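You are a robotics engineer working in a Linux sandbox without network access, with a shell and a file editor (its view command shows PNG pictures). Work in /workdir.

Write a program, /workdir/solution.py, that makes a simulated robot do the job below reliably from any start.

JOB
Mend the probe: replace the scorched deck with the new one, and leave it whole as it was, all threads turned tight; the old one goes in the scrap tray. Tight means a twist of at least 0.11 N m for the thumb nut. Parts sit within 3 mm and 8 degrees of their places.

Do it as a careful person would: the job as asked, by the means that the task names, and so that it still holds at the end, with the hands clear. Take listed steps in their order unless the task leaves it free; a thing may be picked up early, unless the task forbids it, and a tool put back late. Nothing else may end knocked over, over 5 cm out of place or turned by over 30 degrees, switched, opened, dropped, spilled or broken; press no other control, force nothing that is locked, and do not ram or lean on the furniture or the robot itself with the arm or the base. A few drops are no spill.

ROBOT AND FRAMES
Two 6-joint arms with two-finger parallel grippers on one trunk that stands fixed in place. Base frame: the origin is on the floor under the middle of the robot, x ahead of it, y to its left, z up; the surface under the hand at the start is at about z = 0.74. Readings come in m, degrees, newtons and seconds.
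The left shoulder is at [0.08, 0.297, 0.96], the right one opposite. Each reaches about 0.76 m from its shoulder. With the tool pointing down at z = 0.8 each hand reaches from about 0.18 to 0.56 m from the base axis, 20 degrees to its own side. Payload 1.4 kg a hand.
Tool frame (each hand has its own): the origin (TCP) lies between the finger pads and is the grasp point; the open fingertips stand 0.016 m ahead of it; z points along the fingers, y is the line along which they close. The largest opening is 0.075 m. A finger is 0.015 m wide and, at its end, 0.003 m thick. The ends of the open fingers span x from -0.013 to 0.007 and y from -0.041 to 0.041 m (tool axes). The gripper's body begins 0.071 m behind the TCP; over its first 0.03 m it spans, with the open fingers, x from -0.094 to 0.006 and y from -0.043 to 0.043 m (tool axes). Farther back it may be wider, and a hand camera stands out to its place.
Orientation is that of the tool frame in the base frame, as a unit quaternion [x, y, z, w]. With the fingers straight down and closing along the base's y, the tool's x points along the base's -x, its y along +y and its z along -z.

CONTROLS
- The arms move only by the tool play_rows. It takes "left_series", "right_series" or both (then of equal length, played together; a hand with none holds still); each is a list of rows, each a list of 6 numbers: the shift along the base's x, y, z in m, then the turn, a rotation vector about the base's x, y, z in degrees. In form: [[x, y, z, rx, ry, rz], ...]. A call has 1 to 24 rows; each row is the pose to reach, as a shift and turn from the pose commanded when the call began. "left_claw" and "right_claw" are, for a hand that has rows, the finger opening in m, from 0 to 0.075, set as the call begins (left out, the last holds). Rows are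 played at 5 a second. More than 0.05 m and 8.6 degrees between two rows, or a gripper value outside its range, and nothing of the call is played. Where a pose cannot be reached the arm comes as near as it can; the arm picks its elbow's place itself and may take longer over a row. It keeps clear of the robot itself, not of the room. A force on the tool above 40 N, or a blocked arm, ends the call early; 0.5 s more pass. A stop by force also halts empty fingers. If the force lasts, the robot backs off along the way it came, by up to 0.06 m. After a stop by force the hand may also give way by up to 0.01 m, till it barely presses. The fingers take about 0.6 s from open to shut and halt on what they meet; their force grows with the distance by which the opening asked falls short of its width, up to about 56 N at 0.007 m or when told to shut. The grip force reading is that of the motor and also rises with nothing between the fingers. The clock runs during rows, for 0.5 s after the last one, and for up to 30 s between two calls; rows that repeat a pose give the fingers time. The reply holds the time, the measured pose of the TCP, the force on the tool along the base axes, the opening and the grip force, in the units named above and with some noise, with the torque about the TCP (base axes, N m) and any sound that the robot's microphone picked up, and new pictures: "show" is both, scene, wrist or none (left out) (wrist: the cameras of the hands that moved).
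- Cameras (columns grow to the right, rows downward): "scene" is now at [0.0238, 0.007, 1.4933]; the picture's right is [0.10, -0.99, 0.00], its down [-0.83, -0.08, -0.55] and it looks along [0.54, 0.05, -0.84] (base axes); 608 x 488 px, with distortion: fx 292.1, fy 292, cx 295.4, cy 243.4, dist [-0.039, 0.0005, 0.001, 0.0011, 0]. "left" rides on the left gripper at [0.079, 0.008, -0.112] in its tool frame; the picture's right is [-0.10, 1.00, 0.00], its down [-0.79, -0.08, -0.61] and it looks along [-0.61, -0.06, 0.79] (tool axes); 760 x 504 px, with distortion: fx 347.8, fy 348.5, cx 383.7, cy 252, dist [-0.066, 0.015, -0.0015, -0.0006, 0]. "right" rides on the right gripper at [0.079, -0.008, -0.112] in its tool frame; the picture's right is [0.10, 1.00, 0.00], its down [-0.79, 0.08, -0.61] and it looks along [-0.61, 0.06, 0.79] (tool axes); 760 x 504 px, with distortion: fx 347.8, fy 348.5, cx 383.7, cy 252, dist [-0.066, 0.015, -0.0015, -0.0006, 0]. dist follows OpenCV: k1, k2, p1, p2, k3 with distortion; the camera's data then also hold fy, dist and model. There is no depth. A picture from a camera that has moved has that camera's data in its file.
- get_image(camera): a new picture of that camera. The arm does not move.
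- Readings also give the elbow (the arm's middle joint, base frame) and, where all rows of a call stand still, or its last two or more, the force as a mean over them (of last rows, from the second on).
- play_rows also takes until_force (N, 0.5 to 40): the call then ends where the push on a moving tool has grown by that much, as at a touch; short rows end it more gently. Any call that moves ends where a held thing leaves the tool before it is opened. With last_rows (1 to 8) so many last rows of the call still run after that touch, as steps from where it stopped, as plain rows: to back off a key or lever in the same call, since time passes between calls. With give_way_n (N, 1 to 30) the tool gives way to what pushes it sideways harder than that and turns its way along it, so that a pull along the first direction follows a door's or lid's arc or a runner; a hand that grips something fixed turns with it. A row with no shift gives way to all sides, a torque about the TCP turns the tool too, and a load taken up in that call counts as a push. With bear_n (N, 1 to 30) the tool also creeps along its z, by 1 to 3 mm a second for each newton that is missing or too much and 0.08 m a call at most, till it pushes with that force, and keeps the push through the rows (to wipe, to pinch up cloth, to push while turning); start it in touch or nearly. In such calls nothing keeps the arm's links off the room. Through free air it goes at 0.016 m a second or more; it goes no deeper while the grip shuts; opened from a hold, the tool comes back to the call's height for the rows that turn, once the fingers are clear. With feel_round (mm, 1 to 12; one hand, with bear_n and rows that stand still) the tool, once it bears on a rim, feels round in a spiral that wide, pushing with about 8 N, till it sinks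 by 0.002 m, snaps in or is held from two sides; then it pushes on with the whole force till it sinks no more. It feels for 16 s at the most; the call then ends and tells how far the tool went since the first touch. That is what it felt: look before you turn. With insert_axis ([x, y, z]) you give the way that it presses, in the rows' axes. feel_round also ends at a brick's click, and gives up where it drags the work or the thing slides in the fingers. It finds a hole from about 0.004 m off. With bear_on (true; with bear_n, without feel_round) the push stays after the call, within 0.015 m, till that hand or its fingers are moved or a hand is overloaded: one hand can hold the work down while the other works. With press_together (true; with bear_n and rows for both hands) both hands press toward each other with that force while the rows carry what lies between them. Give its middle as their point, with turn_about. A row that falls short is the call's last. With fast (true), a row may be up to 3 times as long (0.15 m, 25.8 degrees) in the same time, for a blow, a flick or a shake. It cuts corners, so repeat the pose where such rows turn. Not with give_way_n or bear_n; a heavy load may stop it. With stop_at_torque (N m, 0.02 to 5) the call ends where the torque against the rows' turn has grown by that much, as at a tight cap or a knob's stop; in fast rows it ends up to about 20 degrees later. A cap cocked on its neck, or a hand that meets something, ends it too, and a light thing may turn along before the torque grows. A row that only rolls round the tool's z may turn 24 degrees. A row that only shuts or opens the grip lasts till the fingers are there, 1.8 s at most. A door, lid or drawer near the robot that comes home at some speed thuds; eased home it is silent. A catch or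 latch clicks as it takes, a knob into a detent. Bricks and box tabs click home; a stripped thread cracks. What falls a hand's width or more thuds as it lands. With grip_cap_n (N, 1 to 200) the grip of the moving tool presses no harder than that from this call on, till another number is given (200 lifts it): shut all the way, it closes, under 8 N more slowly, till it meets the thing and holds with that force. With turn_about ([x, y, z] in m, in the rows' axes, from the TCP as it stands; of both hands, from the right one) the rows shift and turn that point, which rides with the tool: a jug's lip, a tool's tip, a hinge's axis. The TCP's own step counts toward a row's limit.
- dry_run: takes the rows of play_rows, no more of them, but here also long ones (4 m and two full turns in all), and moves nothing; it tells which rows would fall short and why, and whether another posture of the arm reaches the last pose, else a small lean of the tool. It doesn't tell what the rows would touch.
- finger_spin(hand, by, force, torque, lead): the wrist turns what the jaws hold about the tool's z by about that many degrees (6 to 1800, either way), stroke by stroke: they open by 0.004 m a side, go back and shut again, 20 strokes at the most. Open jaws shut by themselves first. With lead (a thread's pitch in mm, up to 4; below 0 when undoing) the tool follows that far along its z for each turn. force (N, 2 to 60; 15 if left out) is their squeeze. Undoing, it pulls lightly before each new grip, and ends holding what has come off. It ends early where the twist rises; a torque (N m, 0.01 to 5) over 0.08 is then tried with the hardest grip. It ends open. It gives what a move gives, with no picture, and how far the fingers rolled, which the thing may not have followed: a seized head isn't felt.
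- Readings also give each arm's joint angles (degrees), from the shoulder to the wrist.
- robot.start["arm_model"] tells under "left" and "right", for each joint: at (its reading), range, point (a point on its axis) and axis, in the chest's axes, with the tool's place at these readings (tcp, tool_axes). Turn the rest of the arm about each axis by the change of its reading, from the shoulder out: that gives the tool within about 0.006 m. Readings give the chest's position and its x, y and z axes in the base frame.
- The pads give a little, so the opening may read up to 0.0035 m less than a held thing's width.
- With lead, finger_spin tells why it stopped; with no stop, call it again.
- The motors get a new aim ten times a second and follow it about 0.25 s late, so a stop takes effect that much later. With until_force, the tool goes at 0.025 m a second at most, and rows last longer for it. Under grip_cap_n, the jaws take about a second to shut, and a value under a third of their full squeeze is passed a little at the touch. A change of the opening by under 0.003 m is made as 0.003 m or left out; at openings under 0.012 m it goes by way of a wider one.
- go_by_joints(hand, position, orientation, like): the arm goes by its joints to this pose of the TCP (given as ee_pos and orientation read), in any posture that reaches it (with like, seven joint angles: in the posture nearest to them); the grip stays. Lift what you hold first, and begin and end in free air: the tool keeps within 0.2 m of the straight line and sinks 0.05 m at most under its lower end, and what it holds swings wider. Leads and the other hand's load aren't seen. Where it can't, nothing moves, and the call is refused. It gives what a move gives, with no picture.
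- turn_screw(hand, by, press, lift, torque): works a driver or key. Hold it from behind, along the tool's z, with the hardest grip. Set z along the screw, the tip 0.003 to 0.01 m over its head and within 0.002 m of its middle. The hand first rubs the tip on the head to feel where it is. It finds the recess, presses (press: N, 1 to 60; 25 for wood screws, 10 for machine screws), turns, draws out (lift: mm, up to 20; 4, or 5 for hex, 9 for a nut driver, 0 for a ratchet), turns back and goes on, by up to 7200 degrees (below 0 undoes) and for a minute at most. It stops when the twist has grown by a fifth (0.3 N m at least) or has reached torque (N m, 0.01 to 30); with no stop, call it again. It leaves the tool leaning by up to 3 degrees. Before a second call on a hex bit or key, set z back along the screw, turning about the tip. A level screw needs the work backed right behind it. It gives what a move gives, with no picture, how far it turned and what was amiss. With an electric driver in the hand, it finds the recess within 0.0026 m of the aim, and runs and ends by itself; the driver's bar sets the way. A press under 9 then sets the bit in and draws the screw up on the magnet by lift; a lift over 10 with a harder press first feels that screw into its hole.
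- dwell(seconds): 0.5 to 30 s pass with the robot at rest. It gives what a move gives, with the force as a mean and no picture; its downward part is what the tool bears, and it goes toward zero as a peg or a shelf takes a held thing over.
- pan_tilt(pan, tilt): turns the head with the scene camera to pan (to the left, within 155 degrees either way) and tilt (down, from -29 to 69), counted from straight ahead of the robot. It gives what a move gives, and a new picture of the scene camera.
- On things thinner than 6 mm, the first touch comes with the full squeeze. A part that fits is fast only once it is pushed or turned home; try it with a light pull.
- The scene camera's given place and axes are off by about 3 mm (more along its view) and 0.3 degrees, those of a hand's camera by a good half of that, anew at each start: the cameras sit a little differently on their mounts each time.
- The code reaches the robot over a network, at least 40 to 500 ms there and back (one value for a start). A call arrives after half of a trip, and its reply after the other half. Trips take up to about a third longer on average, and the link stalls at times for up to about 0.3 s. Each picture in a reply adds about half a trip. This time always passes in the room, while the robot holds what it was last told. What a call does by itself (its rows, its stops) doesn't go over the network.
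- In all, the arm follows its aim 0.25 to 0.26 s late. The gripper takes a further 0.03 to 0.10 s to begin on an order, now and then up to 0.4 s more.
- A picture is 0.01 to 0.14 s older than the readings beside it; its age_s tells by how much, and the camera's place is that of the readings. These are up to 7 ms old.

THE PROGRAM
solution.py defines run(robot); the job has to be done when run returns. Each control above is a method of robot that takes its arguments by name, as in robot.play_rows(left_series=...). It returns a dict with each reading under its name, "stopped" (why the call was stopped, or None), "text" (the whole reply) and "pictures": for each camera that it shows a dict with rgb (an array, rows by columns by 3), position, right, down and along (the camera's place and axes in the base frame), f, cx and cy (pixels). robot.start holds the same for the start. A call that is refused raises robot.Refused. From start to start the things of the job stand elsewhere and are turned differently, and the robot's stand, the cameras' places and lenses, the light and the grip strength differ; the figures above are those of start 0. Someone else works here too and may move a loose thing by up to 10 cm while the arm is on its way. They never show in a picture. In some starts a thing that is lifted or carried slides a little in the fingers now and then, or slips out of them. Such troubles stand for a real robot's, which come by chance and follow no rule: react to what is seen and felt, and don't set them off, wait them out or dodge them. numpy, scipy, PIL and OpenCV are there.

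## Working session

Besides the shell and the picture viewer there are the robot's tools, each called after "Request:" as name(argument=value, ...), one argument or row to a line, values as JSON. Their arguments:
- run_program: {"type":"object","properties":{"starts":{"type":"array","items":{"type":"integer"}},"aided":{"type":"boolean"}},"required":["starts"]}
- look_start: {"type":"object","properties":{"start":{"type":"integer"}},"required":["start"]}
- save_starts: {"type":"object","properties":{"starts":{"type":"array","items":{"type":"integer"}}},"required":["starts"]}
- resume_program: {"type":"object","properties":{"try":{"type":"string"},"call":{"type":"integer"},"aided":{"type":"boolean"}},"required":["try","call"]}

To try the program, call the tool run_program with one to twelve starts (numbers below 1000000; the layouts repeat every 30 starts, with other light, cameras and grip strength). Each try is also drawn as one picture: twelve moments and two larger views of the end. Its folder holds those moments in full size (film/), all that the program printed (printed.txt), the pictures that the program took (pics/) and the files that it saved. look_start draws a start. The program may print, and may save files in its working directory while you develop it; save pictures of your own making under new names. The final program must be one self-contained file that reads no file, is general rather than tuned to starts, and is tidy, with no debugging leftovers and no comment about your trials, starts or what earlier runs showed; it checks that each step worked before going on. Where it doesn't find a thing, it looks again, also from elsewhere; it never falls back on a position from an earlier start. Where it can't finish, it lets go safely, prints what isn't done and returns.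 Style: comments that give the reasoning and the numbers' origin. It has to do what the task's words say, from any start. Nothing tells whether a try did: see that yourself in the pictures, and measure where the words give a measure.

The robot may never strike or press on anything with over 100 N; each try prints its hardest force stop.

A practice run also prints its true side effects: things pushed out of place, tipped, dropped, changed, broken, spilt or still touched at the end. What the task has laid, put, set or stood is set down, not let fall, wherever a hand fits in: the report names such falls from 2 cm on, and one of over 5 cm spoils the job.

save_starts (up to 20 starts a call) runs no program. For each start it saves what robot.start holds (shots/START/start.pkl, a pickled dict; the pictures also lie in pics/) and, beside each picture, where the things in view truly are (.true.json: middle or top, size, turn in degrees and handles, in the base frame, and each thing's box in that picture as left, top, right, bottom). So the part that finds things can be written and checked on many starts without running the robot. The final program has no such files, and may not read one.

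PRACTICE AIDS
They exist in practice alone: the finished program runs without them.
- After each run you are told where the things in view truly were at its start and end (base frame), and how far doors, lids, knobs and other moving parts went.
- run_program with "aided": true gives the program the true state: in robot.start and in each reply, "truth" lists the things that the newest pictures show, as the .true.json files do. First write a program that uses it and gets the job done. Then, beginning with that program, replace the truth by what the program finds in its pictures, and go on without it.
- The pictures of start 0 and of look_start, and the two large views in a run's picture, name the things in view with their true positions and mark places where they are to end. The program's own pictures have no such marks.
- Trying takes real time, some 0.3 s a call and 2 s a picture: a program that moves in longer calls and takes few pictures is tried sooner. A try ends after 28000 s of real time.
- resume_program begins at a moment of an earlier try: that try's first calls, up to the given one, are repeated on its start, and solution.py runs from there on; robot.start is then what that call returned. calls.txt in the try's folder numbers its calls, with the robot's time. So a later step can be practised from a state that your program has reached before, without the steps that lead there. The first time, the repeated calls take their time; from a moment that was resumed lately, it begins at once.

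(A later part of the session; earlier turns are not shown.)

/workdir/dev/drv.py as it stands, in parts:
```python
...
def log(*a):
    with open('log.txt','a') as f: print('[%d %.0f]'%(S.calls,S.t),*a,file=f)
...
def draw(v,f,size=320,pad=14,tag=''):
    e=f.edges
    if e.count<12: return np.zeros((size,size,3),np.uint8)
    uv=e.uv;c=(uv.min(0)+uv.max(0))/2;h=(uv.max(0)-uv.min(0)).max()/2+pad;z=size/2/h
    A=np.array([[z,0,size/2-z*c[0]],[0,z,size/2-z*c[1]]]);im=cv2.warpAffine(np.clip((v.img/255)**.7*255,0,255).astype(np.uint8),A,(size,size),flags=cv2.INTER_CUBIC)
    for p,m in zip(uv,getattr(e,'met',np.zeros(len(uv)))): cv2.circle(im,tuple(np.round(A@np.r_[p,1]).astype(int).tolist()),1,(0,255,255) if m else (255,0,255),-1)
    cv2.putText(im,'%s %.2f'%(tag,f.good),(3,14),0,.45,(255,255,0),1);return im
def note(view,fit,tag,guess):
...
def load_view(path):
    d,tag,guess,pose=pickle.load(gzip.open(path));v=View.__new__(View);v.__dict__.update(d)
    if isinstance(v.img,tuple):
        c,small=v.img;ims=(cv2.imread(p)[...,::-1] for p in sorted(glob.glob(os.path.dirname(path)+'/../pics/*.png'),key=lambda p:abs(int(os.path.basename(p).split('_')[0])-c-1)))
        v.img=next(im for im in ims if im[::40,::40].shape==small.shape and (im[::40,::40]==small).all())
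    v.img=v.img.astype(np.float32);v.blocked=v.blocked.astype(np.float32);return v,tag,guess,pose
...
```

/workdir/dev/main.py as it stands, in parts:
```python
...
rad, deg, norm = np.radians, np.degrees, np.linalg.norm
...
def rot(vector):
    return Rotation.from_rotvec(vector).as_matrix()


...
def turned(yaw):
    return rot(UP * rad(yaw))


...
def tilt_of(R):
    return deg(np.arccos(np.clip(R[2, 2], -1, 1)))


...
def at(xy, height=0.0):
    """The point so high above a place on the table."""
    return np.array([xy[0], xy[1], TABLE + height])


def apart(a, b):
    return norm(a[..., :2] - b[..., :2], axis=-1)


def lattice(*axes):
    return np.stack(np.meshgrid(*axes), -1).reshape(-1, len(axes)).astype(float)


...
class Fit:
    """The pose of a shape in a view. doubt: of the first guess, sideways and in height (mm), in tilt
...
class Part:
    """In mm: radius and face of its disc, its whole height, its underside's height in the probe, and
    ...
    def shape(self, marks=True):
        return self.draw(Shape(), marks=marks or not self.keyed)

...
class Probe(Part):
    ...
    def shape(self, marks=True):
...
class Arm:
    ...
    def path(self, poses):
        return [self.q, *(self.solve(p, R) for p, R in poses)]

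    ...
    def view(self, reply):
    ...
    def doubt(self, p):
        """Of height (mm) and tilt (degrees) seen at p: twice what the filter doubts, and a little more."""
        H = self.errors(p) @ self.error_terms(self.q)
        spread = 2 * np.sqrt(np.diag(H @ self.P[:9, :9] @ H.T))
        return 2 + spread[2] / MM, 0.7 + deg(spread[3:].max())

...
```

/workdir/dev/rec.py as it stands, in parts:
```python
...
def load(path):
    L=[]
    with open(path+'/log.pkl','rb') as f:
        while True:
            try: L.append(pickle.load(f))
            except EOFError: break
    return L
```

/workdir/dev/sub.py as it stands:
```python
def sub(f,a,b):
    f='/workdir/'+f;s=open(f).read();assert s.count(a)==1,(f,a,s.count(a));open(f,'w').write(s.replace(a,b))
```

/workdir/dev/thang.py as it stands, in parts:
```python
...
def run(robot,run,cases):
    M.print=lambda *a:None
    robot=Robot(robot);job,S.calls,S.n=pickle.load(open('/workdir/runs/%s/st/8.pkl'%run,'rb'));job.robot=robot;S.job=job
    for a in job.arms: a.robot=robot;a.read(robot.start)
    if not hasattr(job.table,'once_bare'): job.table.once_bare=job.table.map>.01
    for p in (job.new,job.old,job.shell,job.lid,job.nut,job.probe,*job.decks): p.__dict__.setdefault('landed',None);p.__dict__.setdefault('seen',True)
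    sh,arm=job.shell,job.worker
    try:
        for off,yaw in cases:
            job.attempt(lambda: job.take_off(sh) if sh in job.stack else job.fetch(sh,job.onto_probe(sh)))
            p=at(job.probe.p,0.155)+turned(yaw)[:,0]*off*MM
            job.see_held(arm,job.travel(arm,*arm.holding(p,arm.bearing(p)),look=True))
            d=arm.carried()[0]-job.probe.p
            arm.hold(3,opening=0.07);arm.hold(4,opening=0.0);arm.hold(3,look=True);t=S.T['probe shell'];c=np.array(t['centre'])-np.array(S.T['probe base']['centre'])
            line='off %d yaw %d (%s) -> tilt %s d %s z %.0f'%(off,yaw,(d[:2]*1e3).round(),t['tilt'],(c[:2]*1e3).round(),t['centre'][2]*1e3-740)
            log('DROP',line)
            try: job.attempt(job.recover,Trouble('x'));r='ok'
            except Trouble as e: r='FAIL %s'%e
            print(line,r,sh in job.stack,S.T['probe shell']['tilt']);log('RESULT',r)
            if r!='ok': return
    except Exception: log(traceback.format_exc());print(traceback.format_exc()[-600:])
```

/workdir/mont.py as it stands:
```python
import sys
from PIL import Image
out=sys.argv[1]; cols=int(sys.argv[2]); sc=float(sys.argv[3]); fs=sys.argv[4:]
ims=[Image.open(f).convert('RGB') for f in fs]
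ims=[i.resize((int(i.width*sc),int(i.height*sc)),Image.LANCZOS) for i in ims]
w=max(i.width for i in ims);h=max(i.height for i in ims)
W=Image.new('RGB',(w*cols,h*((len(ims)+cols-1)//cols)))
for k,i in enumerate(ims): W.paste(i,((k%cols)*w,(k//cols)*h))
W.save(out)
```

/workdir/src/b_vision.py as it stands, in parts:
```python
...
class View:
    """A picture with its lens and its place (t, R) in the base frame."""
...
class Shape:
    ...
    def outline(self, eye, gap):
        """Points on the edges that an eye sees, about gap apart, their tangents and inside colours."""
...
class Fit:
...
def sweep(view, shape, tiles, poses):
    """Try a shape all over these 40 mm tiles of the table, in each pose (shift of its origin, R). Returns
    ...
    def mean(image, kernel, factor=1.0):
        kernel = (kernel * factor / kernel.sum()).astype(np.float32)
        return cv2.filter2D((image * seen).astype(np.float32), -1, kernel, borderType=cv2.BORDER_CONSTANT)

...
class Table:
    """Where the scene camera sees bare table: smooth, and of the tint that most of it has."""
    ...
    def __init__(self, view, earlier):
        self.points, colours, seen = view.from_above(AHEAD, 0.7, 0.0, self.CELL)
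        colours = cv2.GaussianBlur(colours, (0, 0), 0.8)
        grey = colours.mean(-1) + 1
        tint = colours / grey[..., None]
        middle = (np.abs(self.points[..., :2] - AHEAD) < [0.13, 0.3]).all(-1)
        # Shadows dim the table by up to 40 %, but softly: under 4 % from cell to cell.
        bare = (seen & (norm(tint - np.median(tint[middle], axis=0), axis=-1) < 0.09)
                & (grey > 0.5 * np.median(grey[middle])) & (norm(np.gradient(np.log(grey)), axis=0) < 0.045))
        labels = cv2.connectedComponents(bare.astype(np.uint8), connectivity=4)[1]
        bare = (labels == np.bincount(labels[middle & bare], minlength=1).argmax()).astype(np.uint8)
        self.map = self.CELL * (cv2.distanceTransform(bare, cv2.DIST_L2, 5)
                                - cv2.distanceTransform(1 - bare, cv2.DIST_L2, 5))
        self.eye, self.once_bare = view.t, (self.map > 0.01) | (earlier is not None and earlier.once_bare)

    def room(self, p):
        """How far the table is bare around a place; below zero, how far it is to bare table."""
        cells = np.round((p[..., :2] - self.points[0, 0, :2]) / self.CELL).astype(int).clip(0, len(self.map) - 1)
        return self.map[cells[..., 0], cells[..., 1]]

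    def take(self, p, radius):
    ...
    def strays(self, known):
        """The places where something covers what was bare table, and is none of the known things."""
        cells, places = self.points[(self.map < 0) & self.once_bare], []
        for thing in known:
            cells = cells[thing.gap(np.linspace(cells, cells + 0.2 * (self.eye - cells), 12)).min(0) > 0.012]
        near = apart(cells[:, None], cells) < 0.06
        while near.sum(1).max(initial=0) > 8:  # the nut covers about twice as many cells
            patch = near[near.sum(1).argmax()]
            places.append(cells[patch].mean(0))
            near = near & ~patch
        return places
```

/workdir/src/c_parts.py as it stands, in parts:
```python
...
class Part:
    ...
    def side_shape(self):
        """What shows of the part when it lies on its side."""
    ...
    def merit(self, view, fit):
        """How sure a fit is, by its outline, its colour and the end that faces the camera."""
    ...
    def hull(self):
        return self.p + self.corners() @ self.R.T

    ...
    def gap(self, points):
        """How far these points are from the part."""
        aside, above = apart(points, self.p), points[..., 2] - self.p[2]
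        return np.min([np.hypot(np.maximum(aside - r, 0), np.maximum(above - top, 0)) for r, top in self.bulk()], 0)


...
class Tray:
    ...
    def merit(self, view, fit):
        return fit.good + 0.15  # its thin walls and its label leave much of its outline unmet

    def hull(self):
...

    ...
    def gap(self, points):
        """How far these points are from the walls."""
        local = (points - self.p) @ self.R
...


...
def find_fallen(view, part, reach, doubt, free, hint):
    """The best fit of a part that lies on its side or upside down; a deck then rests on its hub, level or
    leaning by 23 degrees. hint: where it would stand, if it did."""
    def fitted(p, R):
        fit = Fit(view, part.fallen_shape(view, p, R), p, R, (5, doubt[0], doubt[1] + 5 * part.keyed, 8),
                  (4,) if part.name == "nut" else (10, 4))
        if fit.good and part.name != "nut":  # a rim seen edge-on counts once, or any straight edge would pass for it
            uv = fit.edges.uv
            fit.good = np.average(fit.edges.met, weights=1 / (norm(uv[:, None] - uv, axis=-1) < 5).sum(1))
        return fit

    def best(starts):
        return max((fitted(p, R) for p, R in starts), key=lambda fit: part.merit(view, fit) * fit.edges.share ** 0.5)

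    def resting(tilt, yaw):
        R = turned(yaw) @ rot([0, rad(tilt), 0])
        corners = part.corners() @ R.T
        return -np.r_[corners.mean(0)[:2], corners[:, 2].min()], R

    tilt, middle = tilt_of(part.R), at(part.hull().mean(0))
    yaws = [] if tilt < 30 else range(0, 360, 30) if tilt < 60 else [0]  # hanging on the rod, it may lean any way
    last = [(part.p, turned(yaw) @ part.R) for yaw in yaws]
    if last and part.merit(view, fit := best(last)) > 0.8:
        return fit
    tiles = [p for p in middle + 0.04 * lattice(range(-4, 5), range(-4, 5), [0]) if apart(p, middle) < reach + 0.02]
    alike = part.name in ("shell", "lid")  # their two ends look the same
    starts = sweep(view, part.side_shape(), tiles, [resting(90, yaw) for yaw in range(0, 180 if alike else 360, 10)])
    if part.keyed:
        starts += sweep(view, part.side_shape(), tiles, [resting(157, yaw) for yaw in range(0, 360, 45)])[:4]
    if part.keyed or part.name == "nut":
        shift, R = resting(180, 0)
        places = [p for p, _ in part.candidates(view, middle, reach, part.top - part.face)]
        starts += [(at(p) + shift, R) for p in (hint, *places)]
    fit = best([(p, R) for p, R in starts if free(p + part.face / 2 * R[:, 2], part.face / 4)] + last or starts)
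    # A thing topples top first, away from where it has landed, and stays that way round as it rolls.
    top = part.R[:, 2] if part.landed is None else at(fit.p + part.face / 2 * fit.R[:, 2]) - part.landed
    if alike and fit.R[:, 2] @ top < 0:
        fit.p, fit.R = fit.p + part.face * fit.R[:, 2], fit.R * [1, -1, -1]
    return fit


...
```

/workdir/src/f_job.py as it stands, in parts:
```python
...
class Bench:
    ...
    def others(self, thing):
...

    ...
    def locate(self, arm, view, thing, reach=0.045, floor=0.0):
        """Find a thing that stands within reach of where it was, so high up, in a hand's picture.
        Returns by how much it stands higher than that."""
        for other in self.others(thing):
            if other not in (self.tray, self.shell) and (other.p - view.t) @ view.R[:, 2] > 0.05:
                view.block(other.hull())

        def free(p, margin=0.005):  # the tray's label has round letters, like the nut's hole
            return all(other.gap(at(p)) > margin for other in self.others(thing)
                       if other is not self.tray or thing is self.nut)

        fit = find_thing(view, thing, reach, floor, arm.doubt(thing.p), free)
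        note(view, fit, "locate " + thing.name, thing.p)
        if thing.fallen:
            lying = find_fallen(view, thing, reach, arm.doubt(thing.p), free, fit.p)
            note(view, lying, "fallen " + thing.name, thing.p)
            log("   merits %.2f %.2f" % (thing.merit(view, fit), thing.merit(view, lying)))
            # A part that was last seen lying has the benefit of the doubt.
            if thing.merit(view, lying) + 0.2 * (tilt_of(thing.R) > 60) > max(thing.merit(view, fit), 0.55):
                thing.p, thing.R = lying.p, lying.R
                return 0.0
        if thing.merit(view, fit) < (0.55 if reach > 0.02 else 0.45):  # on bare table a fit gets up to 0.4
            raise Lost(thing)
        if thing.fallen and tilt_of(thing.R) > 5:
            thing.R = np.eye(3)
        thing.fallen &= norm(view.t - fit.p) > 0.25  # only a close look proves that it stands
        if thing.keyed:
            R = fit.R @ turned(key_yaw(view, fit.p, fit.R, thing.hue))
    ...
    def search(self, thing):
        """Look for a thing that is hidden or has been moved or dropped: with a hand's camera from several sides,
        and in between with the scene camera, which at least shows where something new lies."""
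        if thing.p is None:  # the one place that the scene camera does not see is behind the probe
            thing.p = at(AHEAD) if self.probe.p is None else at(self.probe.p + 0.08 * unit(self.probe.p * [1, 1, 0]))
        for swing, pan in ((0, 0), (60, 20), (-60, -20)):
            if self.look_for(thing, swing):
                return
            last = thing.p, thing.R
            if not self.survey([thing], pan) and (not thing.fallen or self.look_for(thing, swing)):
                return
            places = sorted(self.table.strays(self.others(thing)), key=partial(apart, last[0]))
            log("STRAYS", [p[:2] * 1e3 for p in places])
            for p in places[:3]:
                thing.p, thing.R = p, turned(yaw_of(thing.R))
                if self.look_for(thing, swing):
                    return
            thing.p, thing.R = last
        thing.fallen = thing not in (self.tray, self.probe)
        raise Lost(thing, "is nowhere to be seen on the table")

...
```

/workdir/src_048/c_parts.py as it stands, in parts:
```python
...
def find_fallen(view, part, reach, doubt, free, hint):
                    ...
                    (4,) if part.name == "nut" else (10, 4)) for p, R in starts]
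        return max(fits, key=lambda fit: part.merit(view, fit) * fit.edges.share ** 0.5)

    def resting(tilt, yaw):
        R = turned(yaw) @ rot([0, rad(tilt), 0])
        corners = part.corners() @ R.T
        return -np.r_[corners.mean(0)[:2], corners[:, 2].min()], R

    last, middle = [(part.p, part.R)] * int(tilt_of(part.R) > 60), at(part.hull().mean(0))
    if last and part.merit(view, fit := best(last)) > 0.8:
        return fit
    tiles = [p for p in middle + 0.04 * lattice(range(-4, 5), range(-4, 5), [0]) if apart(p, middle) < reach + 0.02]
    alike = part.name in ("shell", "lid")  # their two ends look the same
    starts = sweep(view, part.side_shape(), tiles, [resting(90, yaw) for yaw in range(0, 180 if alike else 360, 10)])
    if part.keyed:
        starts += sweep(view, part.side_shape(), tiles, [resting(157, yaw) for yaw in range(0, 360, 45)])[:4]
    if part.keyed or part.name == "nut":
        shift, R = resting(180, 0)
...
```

Request:
resume_program(
  try="048_start3002",
  call=117,
  aided=true,
)

```text
start 3002: the program ran to its end; ended at 598 s after 104 calls; force stops 0; side effects: none; picture: runs/054_start3002/film.png
truly, at the start (base frame, m): probe base middle [0.448, 0.146, 0.802], turned -61.0 degrees; new deck middle [0.73, 0.268, 0.749], turned -3.0 degrees; camera deck middle [0.448, 0.146, 0.797], turned -61.0 degrees; compass deck middle [0.448, 0.146, 0.815], turned -61.0 degrees; radio deck middle [0.448, 0.146, 0.833], turned -61.0 degrees; probe shell middle [0.448, 0.146, 0.806], turned -61.0 degrees; probe lid middle [0.448, 0.146, 0.847], turned -61.0 degrees; thumb nut middle [0.448, 0.146, 0.859], turned -61.0 degrees; scorched deck middle [0.448, 0.146, 0.779], turned -61.0 degrees; scrap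 tray top [0.697, 0.062, 0.744], turned 48.0 degrees
truly, at the end (base frame, m): new deck middle [0.369, 0.364, 0.749], turned 13.0 degrees; scrap tray top [0.697, 0.062, 0.744], turned 48.0 degrees
off 10 yaw 180 ([-11.   2.]) -> tilt 38 d [-27.  -3.] z 116 FAIL the shell lies where no hand can get at it False 38
```

```bash
cd /workdir && sed -n '/DROP/,$p' runs/054_start3002/log.txt | grep -v "locate shell" | sed -E 's/ +/ /g; s/ d \[[^]]*\]//; s/([0-9]\.[0-9])[0-9]{3,}/\1/g' | cut -c1-150 | head -24; cd runs/054_start3002; python3 ../../mont.py /tmp/m.png 5 0.8 $(sed -n '/DROP/,$p' log.txt | grep "fallen shell" | head -5 | sed -E 's/.*#([0-9]+).*/\1/' | xargs printf "v/%03d.jpg ")
```

```text
[132 303] DROP off 10 yaw 180 ([-11. 2.]) -> tilt 38 z 116
[135 307] #103 dropped shell [340.9 229.8 768.3] tilt 0.5 yaw -0 good 0.49 share 1.00 | true err [ 18. 2. -36.] yaw 67 tilt 38
[136 309] #105 fallen shell [370.7 181.2 768.9] tilt 89.8 yaw 163 good 0.23 share 0.61 | true err [ 48. -47. -35.] yaw -130 tilt 38
[136 309] merits 0.00 0.23
[136 309] #107 fallen shell [284. 241.7 771.6] tilt 90.6 yaw 0 good 0.53 share 0.84 | true err [-39. 14. -32.] yaw 67 tilt 38
[136 309] merits 0.28 0.53
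[139 316] survey shell []
[139 316] #108 survey shell NONE
[139 316] STRAYS [array([369.31, 316.53]), array([386.33, 146.33]), array([381.92, 611.92]), array([436.53, 661. ]), array([959. , 683.5])]
[140 318] #110 fallen shell [370.2 309.2 769.7] tilt 90.1 yaw 5 good 0.11 share 0.95 | true err [ 47. 81. -34.] yaw 72 tilt 38
[140 318] merits 0.04 0.11
[140 318] #112 fallen shell [298.4 364.2 769. ] tilt 90.2 yaw -1 good 0.52 share 0.70 | true err [-25. 136. -35.] yaw 66 tilt 38
[140 318] merits 0.22 0.52
[141 322] #114 fallen shell [324.8 196.6 766.9] tilt 88.4 yaw -86 good 0.34 share 0.96 | true err [ 2. -31. -37.] yaw -19 tilt 38
[141 322] merits 0.37 0.34
[141 322] #116 fallen shell [294.6 140.5 766.3] tilt 91.5 yaw 0 good 0.54 share 0.81 | true err [-28. -88. -38.] yaw 67 tilt 38
[141 322] merits 0.37 0.54
[142 327] #118 fallen shell [321.5 615.5 768.3] tilt 89.9 yaw 91 good 0.07 share 0.79 | true err [ -1. 387. -36.] yaw 158 tilt 38
[142 327] merits 0.01 0.07
[142 327] #120 fallen shell [253.7 476.8 769.3] tilt 89.7 yaw 90 good 0.43 share 0.82 | true err [-69. 249. -35.] yaw 157 tilt 38
[142 327] merits 0.27 0.43
[144 333] #122 fallen shell [365.5 273.3 769.6] tilt 90.2 yaw -6 good 0.41 share 0.42 | true err [ 43. 45. -34.] yaw 61 tilt 38
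[144 333] merits 0.19 0.41
[144 333] #124 fallen shell [298.7 201.2 765.2] tilt 88.6 yaw 179 good 0.43 share 1.00 | true err [-24. -27. -39.] yaw -114 tilt 38
```

View /tmp/m.png

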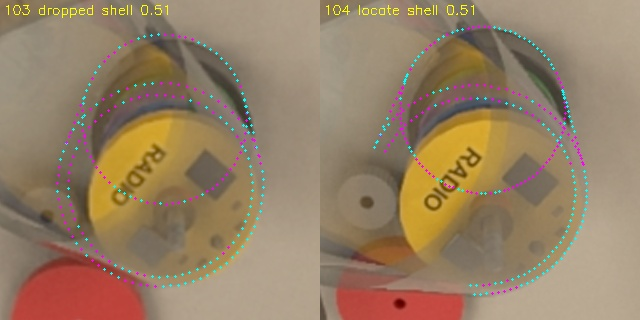

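```bash
cd /workdir && cat > dev/t32.py <<'E'
from drv import *
sh=Part("shell", None, 29, 72, 72, 30, 50, 15);sh.fallen=True;ims=[]
for n in (105,114,122):
    v,tag,guess,_=load_view('/workdir/runs/054_start3002/v/%03d.pkl'%n);p=at([.348,.230],.088);out=[]
    t=time.time()
    for yaw in range(0,360,10):
        R=turned(yaw)@rot([0,rad(39),0]);f=Fit(v,sh.shape(),p,R,(5,3,1.5,8),(10,4))
        if f.good:
            uv=f.edges.uv;f.good=np.average(f.edges.met, weights=1 / (norm(uv[:, None] - uv, axis=-1) < 5).sum(1))
        out.append((f.good,yaw,f))
    out.sort(key=lambda o:-o[0]);print(n,time.time()-t,[(round(g,2),y,round(f.edges.share,2)) for g,y,f in out[:6]],(out[0][2].p-p)*1e3,tilt_of(out[0][2].R))
    ims.append(draw(v,out[0][2],pad=40))
cv2.imwrite('/tmp/m.png',np.hstack(ims)[...,::-1])
E
PYTHONPATH=dev:$PYTHONPATH python3 dev/t32.py
```

```text
105 0.8973584175109863 [(np.float64(0.98), 190, np.float64(0.21)), (np.float64(0.86), 200, np.float64(0.23)), (np.float64(0.08), 250, np.float64(0.32)), (np.float64(0.07), 210, np.float64(0.27)), (np.float64(0.06), 140, np.float64(0.22)), (np.float64(0.06), 240, np.float64(0.32))] [-1.36  1.16 -0.57] 39.04492489877401
114 0.8990302085876465 [(np.float64(0.81), 180, np.float64(0.36)), (np.float64(0.42), 190, np.float64(0.35)), (np.float64(0.29), 170, np.float64(0.35)), (np.float64(0.27), 220, np.float64(0.24)), (np.float64(0.23), 230, np.float64(0.24)), (np.float64(0.23), 250, np.float64(0.33))] [-2.78 -0.72  0.1 ] 38.477418311036764
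122 0.7536580562591553 [(np.float64(0.41), 170, np.float64(0.24)), (np.float64(0.2), 260, np.float64(0.23)), (np.float64(0.19), 220, np.float64(0.24)), (np.float64(0.17), 230, np.float64(0.2)), (np.float64(0.16), 160, np.float64(0.29)), (np.float64(0.13), 270, np.float64(0.25))] [-3.54 -0.99 -0.95] 39.89255710508803
```

View /tmp/m.png

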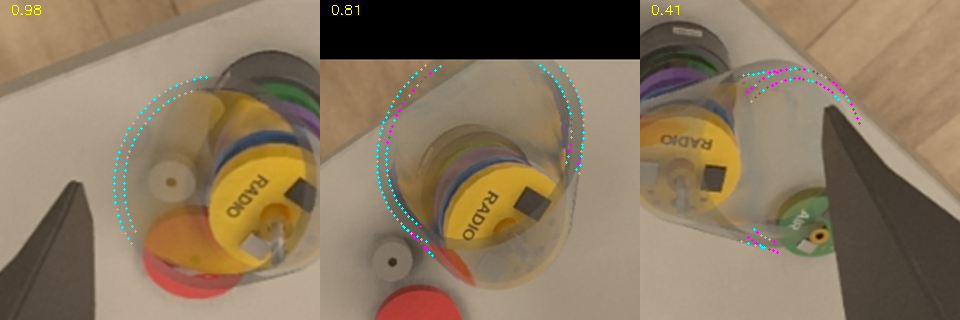

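```bash
cd /workdir && PYTHONPATH=dev:$PYTHONPATH python3 - <<'E'
from sub import sub
sub('src/c_parts.py','''    tilt, middle = tilt_of(part.R), at(part.hull().mean(0))
    yaws = [] if tilt < 30 else range(0, 360, 30) if tilt < 60 else [0]  # hanging on the rod, it may lean any way
    last = [(part.p, turned(yaw) @ part.R) for yaw in yaws]
''','''    last, middle = [(part.p, part.R)] * int(tilt_of(part.R) > 60), at(part.hull().mean(0))
''')
sub('src/f_job.py','''        Returns by how much it stands higher than that."""
''','''        Returns by how much it stands higher than that."""
        if thing is self.shell and 30 < tilt_of(thing.R) < 60:  # it may hang on the rod, leaning any way
            fit = max((Fit(view, thing.shape(), thing.p, turned(yaw) @ thing.R, (4, 3, 2, 8))
                       for yaw in range(0, 360, 10)), key=lambda fit: fit.good * fit.edges.share ** 0.5)
            note(view, fit, "hanging shell", thing.p)
            if fit.good > 0.55:
                thing.p, thing.R = fit.p, fit.R
                return 0.0
''')
sub('src/f_job.py','''            return all(other.gap(at(p)) > margin for other in self.others(thing)
                       if other is not self.tray or thing is self.nut)
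''','''            return self.table.bears(p) and all(other.gap(at(p)) > margin for other in self.others(thing)
                                               if other is not self.tray or thing is self.nut)
''')
sub('src/b_vision.py','''        self.eye, self.once_bare = view.t, (self.map > 0.01) | (earlier is not None and earlier.once_bare)
''','''        self.eye, self.once_bare = view.t, (self.map > 0.01) | (earlier is not None and earlier.once_bare)
        self.outline = cv2.convexHull(self.points[self.once_bare][:, :2].astype(np.float32))

    def bears(self, p):
        """Whether a place is on the table, bare or not. The outline lies up to 20 mm inside its edge."""
        return cv2.pointPolygonTest(self.outline, p[:2].tolist(), True) > -0.025
''')
for f in ('dev/thang.py','dev/tdrop.py'):
    sub(f,"job.table.once_bare=job.table.map>.01","job.table.once_bare=job.table.map>.01\n    job.table.outline=cv2.convexHull(job.table.points[job.table.once_bare][:,:2].astype(np.float32))")
E
./build.sh; cat > dev/t33.py <<'E'
# are all true things within the outline, on every saved start?
from drv import *
import json
worst=[]
for d in sorted(glob.glob('/workdir/runs/04[1-5]_start*')):
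    js=sorted(glob.glob(d+'/pics/*_scene.json'))[:2]
    for j in js[1:]:
        c=json.load(open(j));c['rgb']=cv2.imread(j[:-4]+'png')[...,::-1];T=Table(View(c),None);o=T.outline[:,0]
        worst.append((d[-4:],o[:,0].min().round(2),o[:,0].max().round(2),o[:,1].min().round(2),o[:,1].max().round(2)))
W=np.array([w[1:] for w in worst]);print(len(W),W.min(0),W.max(0))
E
PYTHONPATH=dev:$PYTHONPATH python3 dev/t33.py
```

```text
48 [ 0.    0.88 -0.7   0.7 ] [ 0.32  1.18 -0.32  0.7 ]
```

Request:
resume_program(
  try="048_start3002",
  call=117,
  aided=true,
)

```text
start 3002: the program ran to its end; ended at 420 s after 58 calls; force stops 0; side effects: probe shell on the floor; picture: runs/055_start3002/film.png
truly, at the start (base frame, m): probe base middle [0.448, 0.146, 0.802], turned -61.0 degrees; new deck middle [0.73, 0.268, 0.749], turned -3.0 degrees; camera deck middle [0.448, 0.146, 0.797], turned -61.0 degrees; compass deck middle [0.448, 0.146, 0.815], turned -61.0 degrees; radio deck middle [0.448, 0.146, 0.833], turned -61.0 degrees; probe shell middle [0.448, 0.146, 0.806], turned -61.0 degrees; probe lid middle [0.448, 0.146, 0.847], turned -61.0 degrees; thumb nut middle [0.448, 0.146, 0.859], turned -61.0 degrees; scorched deck middle [0.448, 0.146, 0.779], turned -61.0 degrees; scrap tray top [0.697, 0.062, 0.744], turned 48.0 degrees
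truly, at the end (base frame, m): probe base middle [0.35, 0.231, 0.802], turned -58.0 degrees; new deck middle [0.369, 0.364, 0.749], turned 13.0 degrees; camera deck middle [0.35, 0.231, 0.797], turned -58.0 degrees; compass deck middle [0.35, 0.23, 0.815], turned -57.0 degrees; radio deck middle [0.35, 0.23, 0.833], turned -56.0 degrees; probe lid middle [0.415, 0.165, 0.745], turned -66.0 degrees; thumb nut middle [0.364, 0.173, 0.747], turned -138.0 degrees; scorched deck middle [0.349, 0.231, 0.779], turned -58.0 degrees; scrap tray top [0.697, 0.062, 0.744], turned 48.0 degrees; wing rib middle [0.667, 0.647, 0.76], turned -90.0 degrees; servo rib middle [0.668, 0.594, 0.761], turned -90.0 degrees; wing rib middle [0.672, 0.684, 0.762], turned -90.0 degrees; rib holder middle [0.672, 0.655, 0.748], turned -90.0 degrees; wing rib middle [0.664, 0.721, 0.759], turned -90.0 degrees; rear spar middle [0.74, 0.533, 0.758], turned 0.0 degrees; main spar middle [0.74, 0.497, 0.759], turned 0.0 degrees
off 10 yaw 180 ([-10.   1.]) -> tilt 90 d [-1746.   317.] z -711 FAIL the shell lies where no hand can get at it False 90
```

```bash
cd /workdir && sed -n '/DROP/,$p' runs/055_start3002/log.txt | grep -v "locate shell\|merits" | sed -E 's/ +/ /g; s/ d \[[^]]*\]//; s/([0-9]\.[0-9])[0-9]{3,}/\1/g; s/\| true.*//' | cut -c1-130 | awk '!/good 0\.[0-4]/' | head -24; cd runs/055_start3002; python3 ../../mont.py /tmp/m.png 5 0.8 $(sed -n '/DROP/,$p' log.txt | grep -E "shell.*good 0\.(5[4-9]|[6-9])" | head -5 | sed -E 's/.*#([0-9]+).*/\1/' | xargs printf "v/%03d.jpg ")
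```

```text
[132 304] DROP off 10 yaw 180 ([-10. 1.]) -> tilt 90 z -711
[139 317] survey shell []
[139 317] #110 survey shell NONE
[139 317] STRAYS [array([384.69, 145.63]), array([381.07, 611.79]), array([436.53, 661. ]), array([959. , 683.5]), array([1145. , 
[147 342] survey shell []
[147 342] #129 survey shell NONE
[147 342] STRAYS [array([380. , 151.36]), array([380.56, 325.56]), array([386.35, 610.77]), array([445.22, 661.33]), array([496.36
[148 345] #133 fallen shell [294.4 96.3 773.1] tilt 92.3 yaw -3 good 0.66 share 0.64 
[148 345] RIGHT shell left 44.5 0 [258.44 97.3 716.73] [-1. 0.03 -0.04] cost 6.5
[149 350] TROUBLE the shell is not where it was
[154 362] survey shell []
[154 362] #140 survey shell NONE
[154 362] STRAYS [array([380.88, 162.65]), array([428.87, 660.18]), array([1166.07, 468.21])]
[156 370] #148 fallen shell [580.8 628.1 766.4] tilt 90.3 yaw -94 good 0.55 share 0.82 
[156 370] DRAG shell left 0.0 44 [580.75 628.11 766.35] [ -3.61 -89.93 0. ] 19.4
[157 376] TROUBLE the shell lies where no hand can get at it
[160 382] #152 fallen shell [585.8 597.9 768.2] tilt 89.8 yaw 90 good 0.53 share 0.93 
[160 382] DRAG shell left 0.0 44 [585.83 597.9 768.18] [ -0.46 -150. -0. ] 21.7
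[161 387] TROUBLE the shell lies where no hand can get at it
[165 394] #156 fallen shell [585.5 597.2 768.2] tilt 89.6 yaw 91 good 0.56 share 0.90 
[165 394] DRAG shell left 0.0 44 [585.49 597.25 768.18] [ 0.86 -150. -0. ] 21.8
[166 398] #158 fallen shell [637. 572.7 772.6] tilt 87.9 yaw 94 good 0.51 share 1.00 
[166 398] TROUBLE the shell lies where no hand can get at it
[170 405] #160 fallen shell [585.5 624.2 768.3] tilt 88.9 yaw 91 good 0.52 share 0.80 
```

View /tmp/m.png

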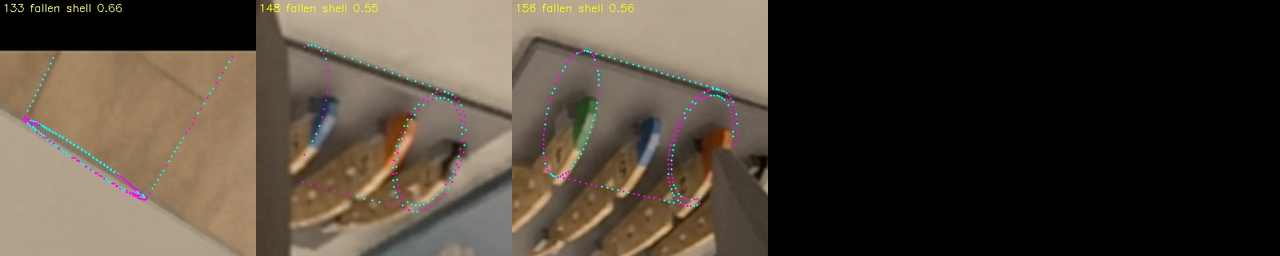

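```bash
cd /workdir && PYTHONPATH=dev:$PYTHONPATH python3 - <<'E'
from sub import sub
sub('src/b_vision.py','''        self.eye, self.once_bare = view.t, (self.map > 0.01) | (earlier is not None and earlier.once_bare)
        self.outline = cv2.convexHull(self.points[self.once_bare][:, :2].astype(np.float32))

    def bears(self, p):
        """Whether a place is on the table, bare or not. The outline lies up to 20 mm inside its edge."""
        return cv2.pointPolygonTest(self.outline, p[:2].tolist(), True) > -0.025

    def room(self, p):
        """How far the table is bare around a place; below zero, how far it is to bare table."""
        cells = np.round((p[..., :2] - self.points[0, 0, :2]) / self.CELL).astype(int).clip(0, len(self.map) - 1)
        return self.map[cells[..., 0], cells[..., 1]]
''','''        self.eye, self.ever = view.t, self.map if earlier is None else np.maximum(self.map, earlier.ever)

    def room(self, p, ever=False):
        """How far the table is bare around a place, or has ever been; below zero, how far it is to bare table."""
        cells = np.round((p[..., :2] - self.points[0, 0, :2]) / self.CELL).astype(int).clip(0, len(self.map) - 1)
        return (self.ever if ever else self.map)[cells[..., 0], cells[..., 1]]
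''')
sub('src/b_vision.py','(self.map < 0) & self.once_bare]','(self.map < 0) & (self.ever > 0.01)]')
sub('src/f_job.py','''        def free(p, margin=0.005):  # the tray's label has round letters, like the nut's hole
            return self.table.bears(p) and all(other.gap(at(p)) > margin for other in self.others(thing)
                                               if other is not self.tray or thing is self.nut)
''','''        def free(p, margin=0.005):  # the tray's label has round letters, like the nut's hole
            if thing.fallen and self.table.room(p, ever=True) < -0.012 and apart(p, self.tray.p) > 0.07:
                return False  # that is the floor, or something that is no part of the job
            return all(other.gap(at(p)) > margin for other in self.others(thing)
                       if other is not self.tray or thing is self.nut)
''')
sub('src/f_job.py','''            if thing.merit(view, lying) + 0.2 * (tilt_of(thing.R) > 60) > max(thing.merit(view, fit), 0.55):
''','''            was_lying = tilt_of(thing.R) > 60
            if thing.merit(view, lying) > max(thing.merit(view, fit) - 0.2 * was_lying, 0.55 - 0.08 * was_lying):
''')
sub('src/f_job.py','''            # A part that was last seen lying has the benefit of the doubt.
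            was_lying = tilt_of(thing.R) > 60
''','''            was_lying = tilt_of(thing.R) > 60  # then it has the benefit of the doubt
''')
sub('src/c_parts.py','''    fit = best([(p, R) for p, R in starts if free(p + part.face / 2 * R[:, 2], part.face / 4)] + last or starts)
''','''    starts = [(p, R) for p, R in starts if free(p + part.face / 2 * R[:, 2], part.face / 4)] + last
    if not starts:
        return None
    fit = best(starts)
''')
sub('src/f_job.py','''            if thing.merit(view, lying) > max(thing.merit(view, fit) - 0.2 * was_lying, 0.55 - 0.08 * was_lying):
''','''            least = max(thing.merit(view, fit) - 0.2 * was_lying, 0.55 - 0.08 * was_lying)
            if lying is not None and thing.merit(view, lying) > least:
''')
sub('src/f_job.py','''log("   merits %.2f %.2f" % (thing.merit(view, fit), thing.merit(view, lying)))''','''log("   merits %.2f %.2f" % (thing.merit(view, fit), thing.merit(view, lying) if lying else 0))''')
sub('src/c_parts.py','''    """The best fit of a part that lies on its side or upside down; a deck then rests on its hub, level or
    leaning by 23 degrees. hint: where it would stand, if it did."""''','''    """The best fit, if any, of a part that lies on its side or upside down; a deck then rests on its hub,
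    level or leaning by 23 degrees. hint: where it would stand, if it did."""''')
sub('src/c_parts.py','''    starts = sweep(view, part.side_shape(), tiles, [resting(90''','''    starts = sweep(view, part.side_shape(), tiles, [resting(90''')
sub('src/c_parts.py','''    tiles = [p for p in middle + 0.04 * lattice(range(-4, 5), range(-4, 5), [0]) if apart(p, middle) < reach + 0.02]
''','''    tiles = [p for p in middle + 0.04 * lattice(range(-4, 5), range(-4, 5), [0]) if apart(p, middle) < reach + 0.02]
''')
sub('src/f_job.py','for p in places[:3]:','for p in places[:4]:')
for f in ('dev/thang.py','dev/tdrop.py'):
    sub(f,"if not hasattr(job.table,'once_bare'): job.table.once_bare=job.table.map>.01\n    job.table.outline=cv2.convexHull(job.table.points[job.table.once_bare][:,:2].astype(np.float32))","job.table.__dict__.setdefault('ever',job.table.map)")
E
./build.sh; cat > solution.py <<'E'
import sys,os; sys.path.insert(0,'/workdir/dev'); import thang
def run(robot): thang.run(robot,'048_start3002',[(13,270),(16,0),(19,90),(12,45),(25,300),(15,135),(22,225),(14,180)])
E
```

```text
(no output)
```

Request:
resume_program(
  try="048_start3002",
  call=117,
  aided=true,
)

```text
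start 3002: the program ran to its end; ended at 696 s after 141 calls; force stops 0; side effects: probe shell on the floor; picture: runs/056_start3002/film.png
truly, at the start (base frame, m): probe base middle [0.448, 0.146, 0.802], turned -61.0 degrees; new deck middle [0.73, 0.268, 0.749], turned -3.0 degrees; camera deck middle [0.448, 0.146, 0.797], turned -61.0 degrees; compass deck middle [0.448, 0.146, 0.815], turned -61.0 degrees; radio deck middle [0.448, 0.146, 0.833], turned -61.0 degrees; probe shell middle [0.448, 0.146, 0.806], turned -61.0 degrees; probe lid middle [0.448, 0.146, 0.847], turned -61.0 degrees; thumb nut middle [0.448, 0.146, 0.859], turned -61.0 degrees; scorched deck middle [0.448, 0.146, 0.779], turned -61.0 degrees; scrap tray top [0.697, 0.062, 0.744], turned 48.0 degrees
truly, at the end (base frame, m): probe base middle [0.35, 0.231, 0.802], turned -58.0 degrees; new deck middle [0.369, 0.364, 0.749], turned 13.0 degrees; camera deck middle [0.35, 0.231, 0.797], turned -58.0 degrees; compass deck middle [0.35, 0.231, 0.815], turned -58.0 degrees; radio deck middle [0.35, 0.231, 0.833], turned -59.0 degrees; probe lid middle [0.415, 0.165, 0.745], turned -66.0 degrees; thumb nut middle [0.364, 0.173, 0.747], turned -138.0 degrees; scorched deck middle [0.35, 0.231, 0.779], turned -58.0 degrees; scrap tray top [0.697, 0.062, 0.744], turned 48.0 degrees; wing rib middle [0.667, 0.647, 0.76], turned -90.0 degrees; wing rib middle [0.672, 0.684, 0.762], turned -90.0 degrees; servo rib middle [0.668, 0.594, 0.761], turned -90.0 degrees; rib holder middle [0.672, 0.655, 0.748], turned -90.0 degrees; wing rib middle [0.664, 0.721, 0.759], turned -90.0 degrees; rear spar middle [0.74, 0.533, 0.758], turned 0.0 degrees; main spar middle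 [0.74, 0.497, 0.759], turned 0.0 degrees
off 13 yaw 270 ([ -0. -12.]) -> tilt 90 d [ 432. 1026.] z -711 FAIL the shell is not where it was False 90
```

```bash
cd /workdir && sed -n '/DROP/,$p' runs/056_start3002/log.txt | grep -E "RIGHT|DRAG|TROUBLE|good 0\.(5[5-9]|[6-9])" | sed -E 's/ +/ /g; s/ d \[[^]]*\]//; s/([0-9]\.[0-9])[0-9]{3,}/\1/g; s/\| true.*//' | cut -c1-130 | head; sed -i 's/p=at(job.probe.p,0.155)/p=at(job.probe.p,0.135)/; s/            job.see_held(arm,job.travel(arm,\*arm.holding(p,arm.bearing(p)),look=True))/            job.see_held(arm,job.travel(arm,*arm.holding(p,arm.bearing(p)),look=True))/; s/arm.hold(3,opening=0.07);arm.hold(4,opening=0.0)/arm.hold(3,opening=0.075);arm.go(arm.p+.02*UP);arm.hold(4,opening=0.0)/' dev/thang.py
```

```text
[161 391] TROUBLE the shell is nowhere to be seen on the table
[189 482] #233 fallen shell [569.2 617.5 768.4] tilt 90.1 yaw -93 good 0.57 share 1.00 
[189 482] RIGHT shell left 53.9 49 [570.13 653.44 713.34] [ 0.03 1. -0. ] cost 17.5
[191 491] TROUBLE the shell is not where it was
[206 533] #266 fallen shell [569.2 620.4 766.9] tilt 90.5 yaw -95 good 0.63 share 1.00 
[206 533] RIGHT shell left 48.3 49 [573.68 656.13 711.57] [ 0.12 0.99 -0.01] cost 14.0
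[207 540] TROUBLE the shell is not where it was
[223 585] #299 fallen shell [570.2 618. 767.5] tilt 90.3 yaw -94 good 0.59 share 1.00 
[223 585] RIGHT shell left 53.4 49 [571.49 654.01 712.35] [ 0.04 1. -0.01] cost 17.5
[225 594] TROUBLE the shell is not where it was
```

Request:
resume_program(
  try="048_start3002",
  call=117,
  aided=true,
)

```text
start 3002: the program ran to its end; ended at 608 s after 137 calls; force stops 0; side effects: probe shell on the floor; picture: runs/057_start3002/film.png
truly, at the start (base frame, m): probe base middle [0.448, 0.146, 0.802], turned -61.0 degrees; new deck middle [0.73, 0.268, 0.749], turned -3.0 degrees; camera deck middle [0.448, 0.146, 0.797], turned -61.0 degrees; compass deck middle [0.448, 0.146, 0.815], turned -61.0 degrees; radio deck middle [0.448, 0.146, 0.833], turned -61.0 degrees; probe shell middle [0.448, 0.146, 0.806], turned -61.0 degrees; probe lid middle [0.448, 0.146, 0.847], turned -61.0 degrees; thumb nut middle [0.448, 0.146, 0.859], turned -61.0 degrees; scorched deck middle [0.448, 0.146, 0.779], turned -61.0 degrees; scrap tray top [0.697, 0.062, 0.744], turned 48.0 degrees
truly, at the end (base frame, m): probe base middle [0.35, 0.231, 0.802], turned -58.0 degrees; new deck middle [0.369, 0.364, 0.749], turned 13.0 degrees; camera deck middle [0.349, 0.231, 0.797], turned -58.0 degrees; compass deck middle [0.349, 0.23, 0.815], turned -58.0 degrees; radio deck middle [0.349, 0.231, 0.846], turned -67.0 degrees; probe lid middle [0.415, 0.165, 0.745], turned -66.0 degrees; thumb nut middle [0.364, 0.173, 0.747], turned -138.0 degrees; scorched deck middle [0.349, 0.231, 0.779], turned -58.0 degrees; scrap tray top [0.697, 0.062, 0.744], turned 48.0 degrees; wing rib middle [0.667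, 0.647, 0.76], turned -90.0 degrees; wing rib middle [0.672, 0.684, 0.762], turned -90.0 degrees; servo rib middle [0.668, 0.594, 0.761], turned -90.0 degrees; wing rib middle [0.664, 0.721, 0.759], turned -90.0 degrees; rib holder middle [0.672, 0.655, 0.748], turned -90.0 degrees; rear spar middle [0.74, 0.533, 0.758], turned 0.0 degrees; main spar middle [0.74, 0.497, 0.759], turned 0.0 degrees
off 13 yaw 270 ([ -1. -13.]) -> tilt 38 d [ -9. -25.] z 116 ok False 0
off 16 yaw 0 ([15.  0.]) -> tilt 38 d [25. -4.] z 116 ok False 0
off 19 yaw 90 ([-0. 19.]) -> tilt 90 d [-970. 1272.] z -711 FAIL the shell is not where it was False 90
```

```bash
cd /workdir && ls && ls src dev && cat solution.py | head -20 && wc -l src/*.py
```

```text
build.sh
dev
dev.sh
mont.py
pics
runs
shots
solution.py
src
src_029
src_036
src_037
src_041
src_044
src_045
src_048
start0
tab.py
dev:
__pycache__
arm.py
arm2.py
bg.pkl
bg.py
cam.py
cl.py
dl.sh
drv.py
dv.py
exp.py
exp2.py
fall.py
fing.py
fit.py
fl.sh
hand.py
kin.py
main.py
main_037.py
mv.py
plan.py
plan_random1.txt
plot.py
rec.py
release.py
release_032.py
release_037.py
release_041.py
release_042.py
release_044.py
release_045.py
s26a.pkl
s26b_0.pkl
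s26b_1.pkl
s26b_10.pkl
s26b_11.pkl
s26b_12.pkl
s26b_13.pkl
s26b_14.pkl
s26b_15.pkl
s26b_16.pkl
s26b_17.pkl
s26b_18.pkl
s26b_19.pkl
s26b_2.pkl
s26b_20.pkl
s26b_21.pkl
s26b_22.pkl
s26b_23.pkl
s26b_24.pkl
s26b_25.pkl
s26b_26.pkl
s26b_27.pkl
s26b_28.pkl
s26b_29.pkl
s26b_3.pkl
s26b_4.pkl
s26b_5.pkl
s26b_6.pkl
s26b_7.pkl
s26b_8.pkl
s26b_9.pkl
s26c.pkl
s26c_cameradeck.pkl
s26c_compassdeck.pkl
s26c_probelid.pkl
s26c_probeshell.pkl
s26c_radiodeck.pkl
s26c_thumbnut.pkl
sh.py
slips.py
sm.py
solution_dev.py
src_old
st_26_air.pkl
st_26_camera.pkl
st_26_compass.pkl
st_26_lid.pkl
st_26_mid.pkl
st_26_near.pkl
st_26_new.pkl
st_26_nut.pkl
st_26_old.pkl
st_26_radio.pkl
st_26_shell.pkl
state.pkl
sub.py
t1.py
t10.py
t11.py
t12.py
t13.py
t14.py
t15.py
t2.py
t20.py
t21.py
t22.py
t23.py
t24.py
t25.py
t26.py
t3.py
t30.py
t31.py
t32.py
t33.py
t4.py
t5.py
t6.py
t7.py
t8.py
t9.py
tdrag.py
tdrop.py
thang.py

src:
a_base.py
b_vision.py
c_parts.py
d_arm.py
e_plan.py
f_job.py
g_job.py
import sys,os; sys.path.insert(0,'/workdir/dev'); import thang
def run(robot): thang.run(robot,'048_start3002',[(13,270),(16,0),(19,90),(12,45),(25,300),(15,135),(22,225),(14,180)])
   110 src/a_base.py
   306 src/b_vision.py
   286 src/c_parts.py
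   342 src/d_arm.py
    53 src/e_plan.py
   421 src/f_job.py
   575 src/g_job.py
  2093 total
```

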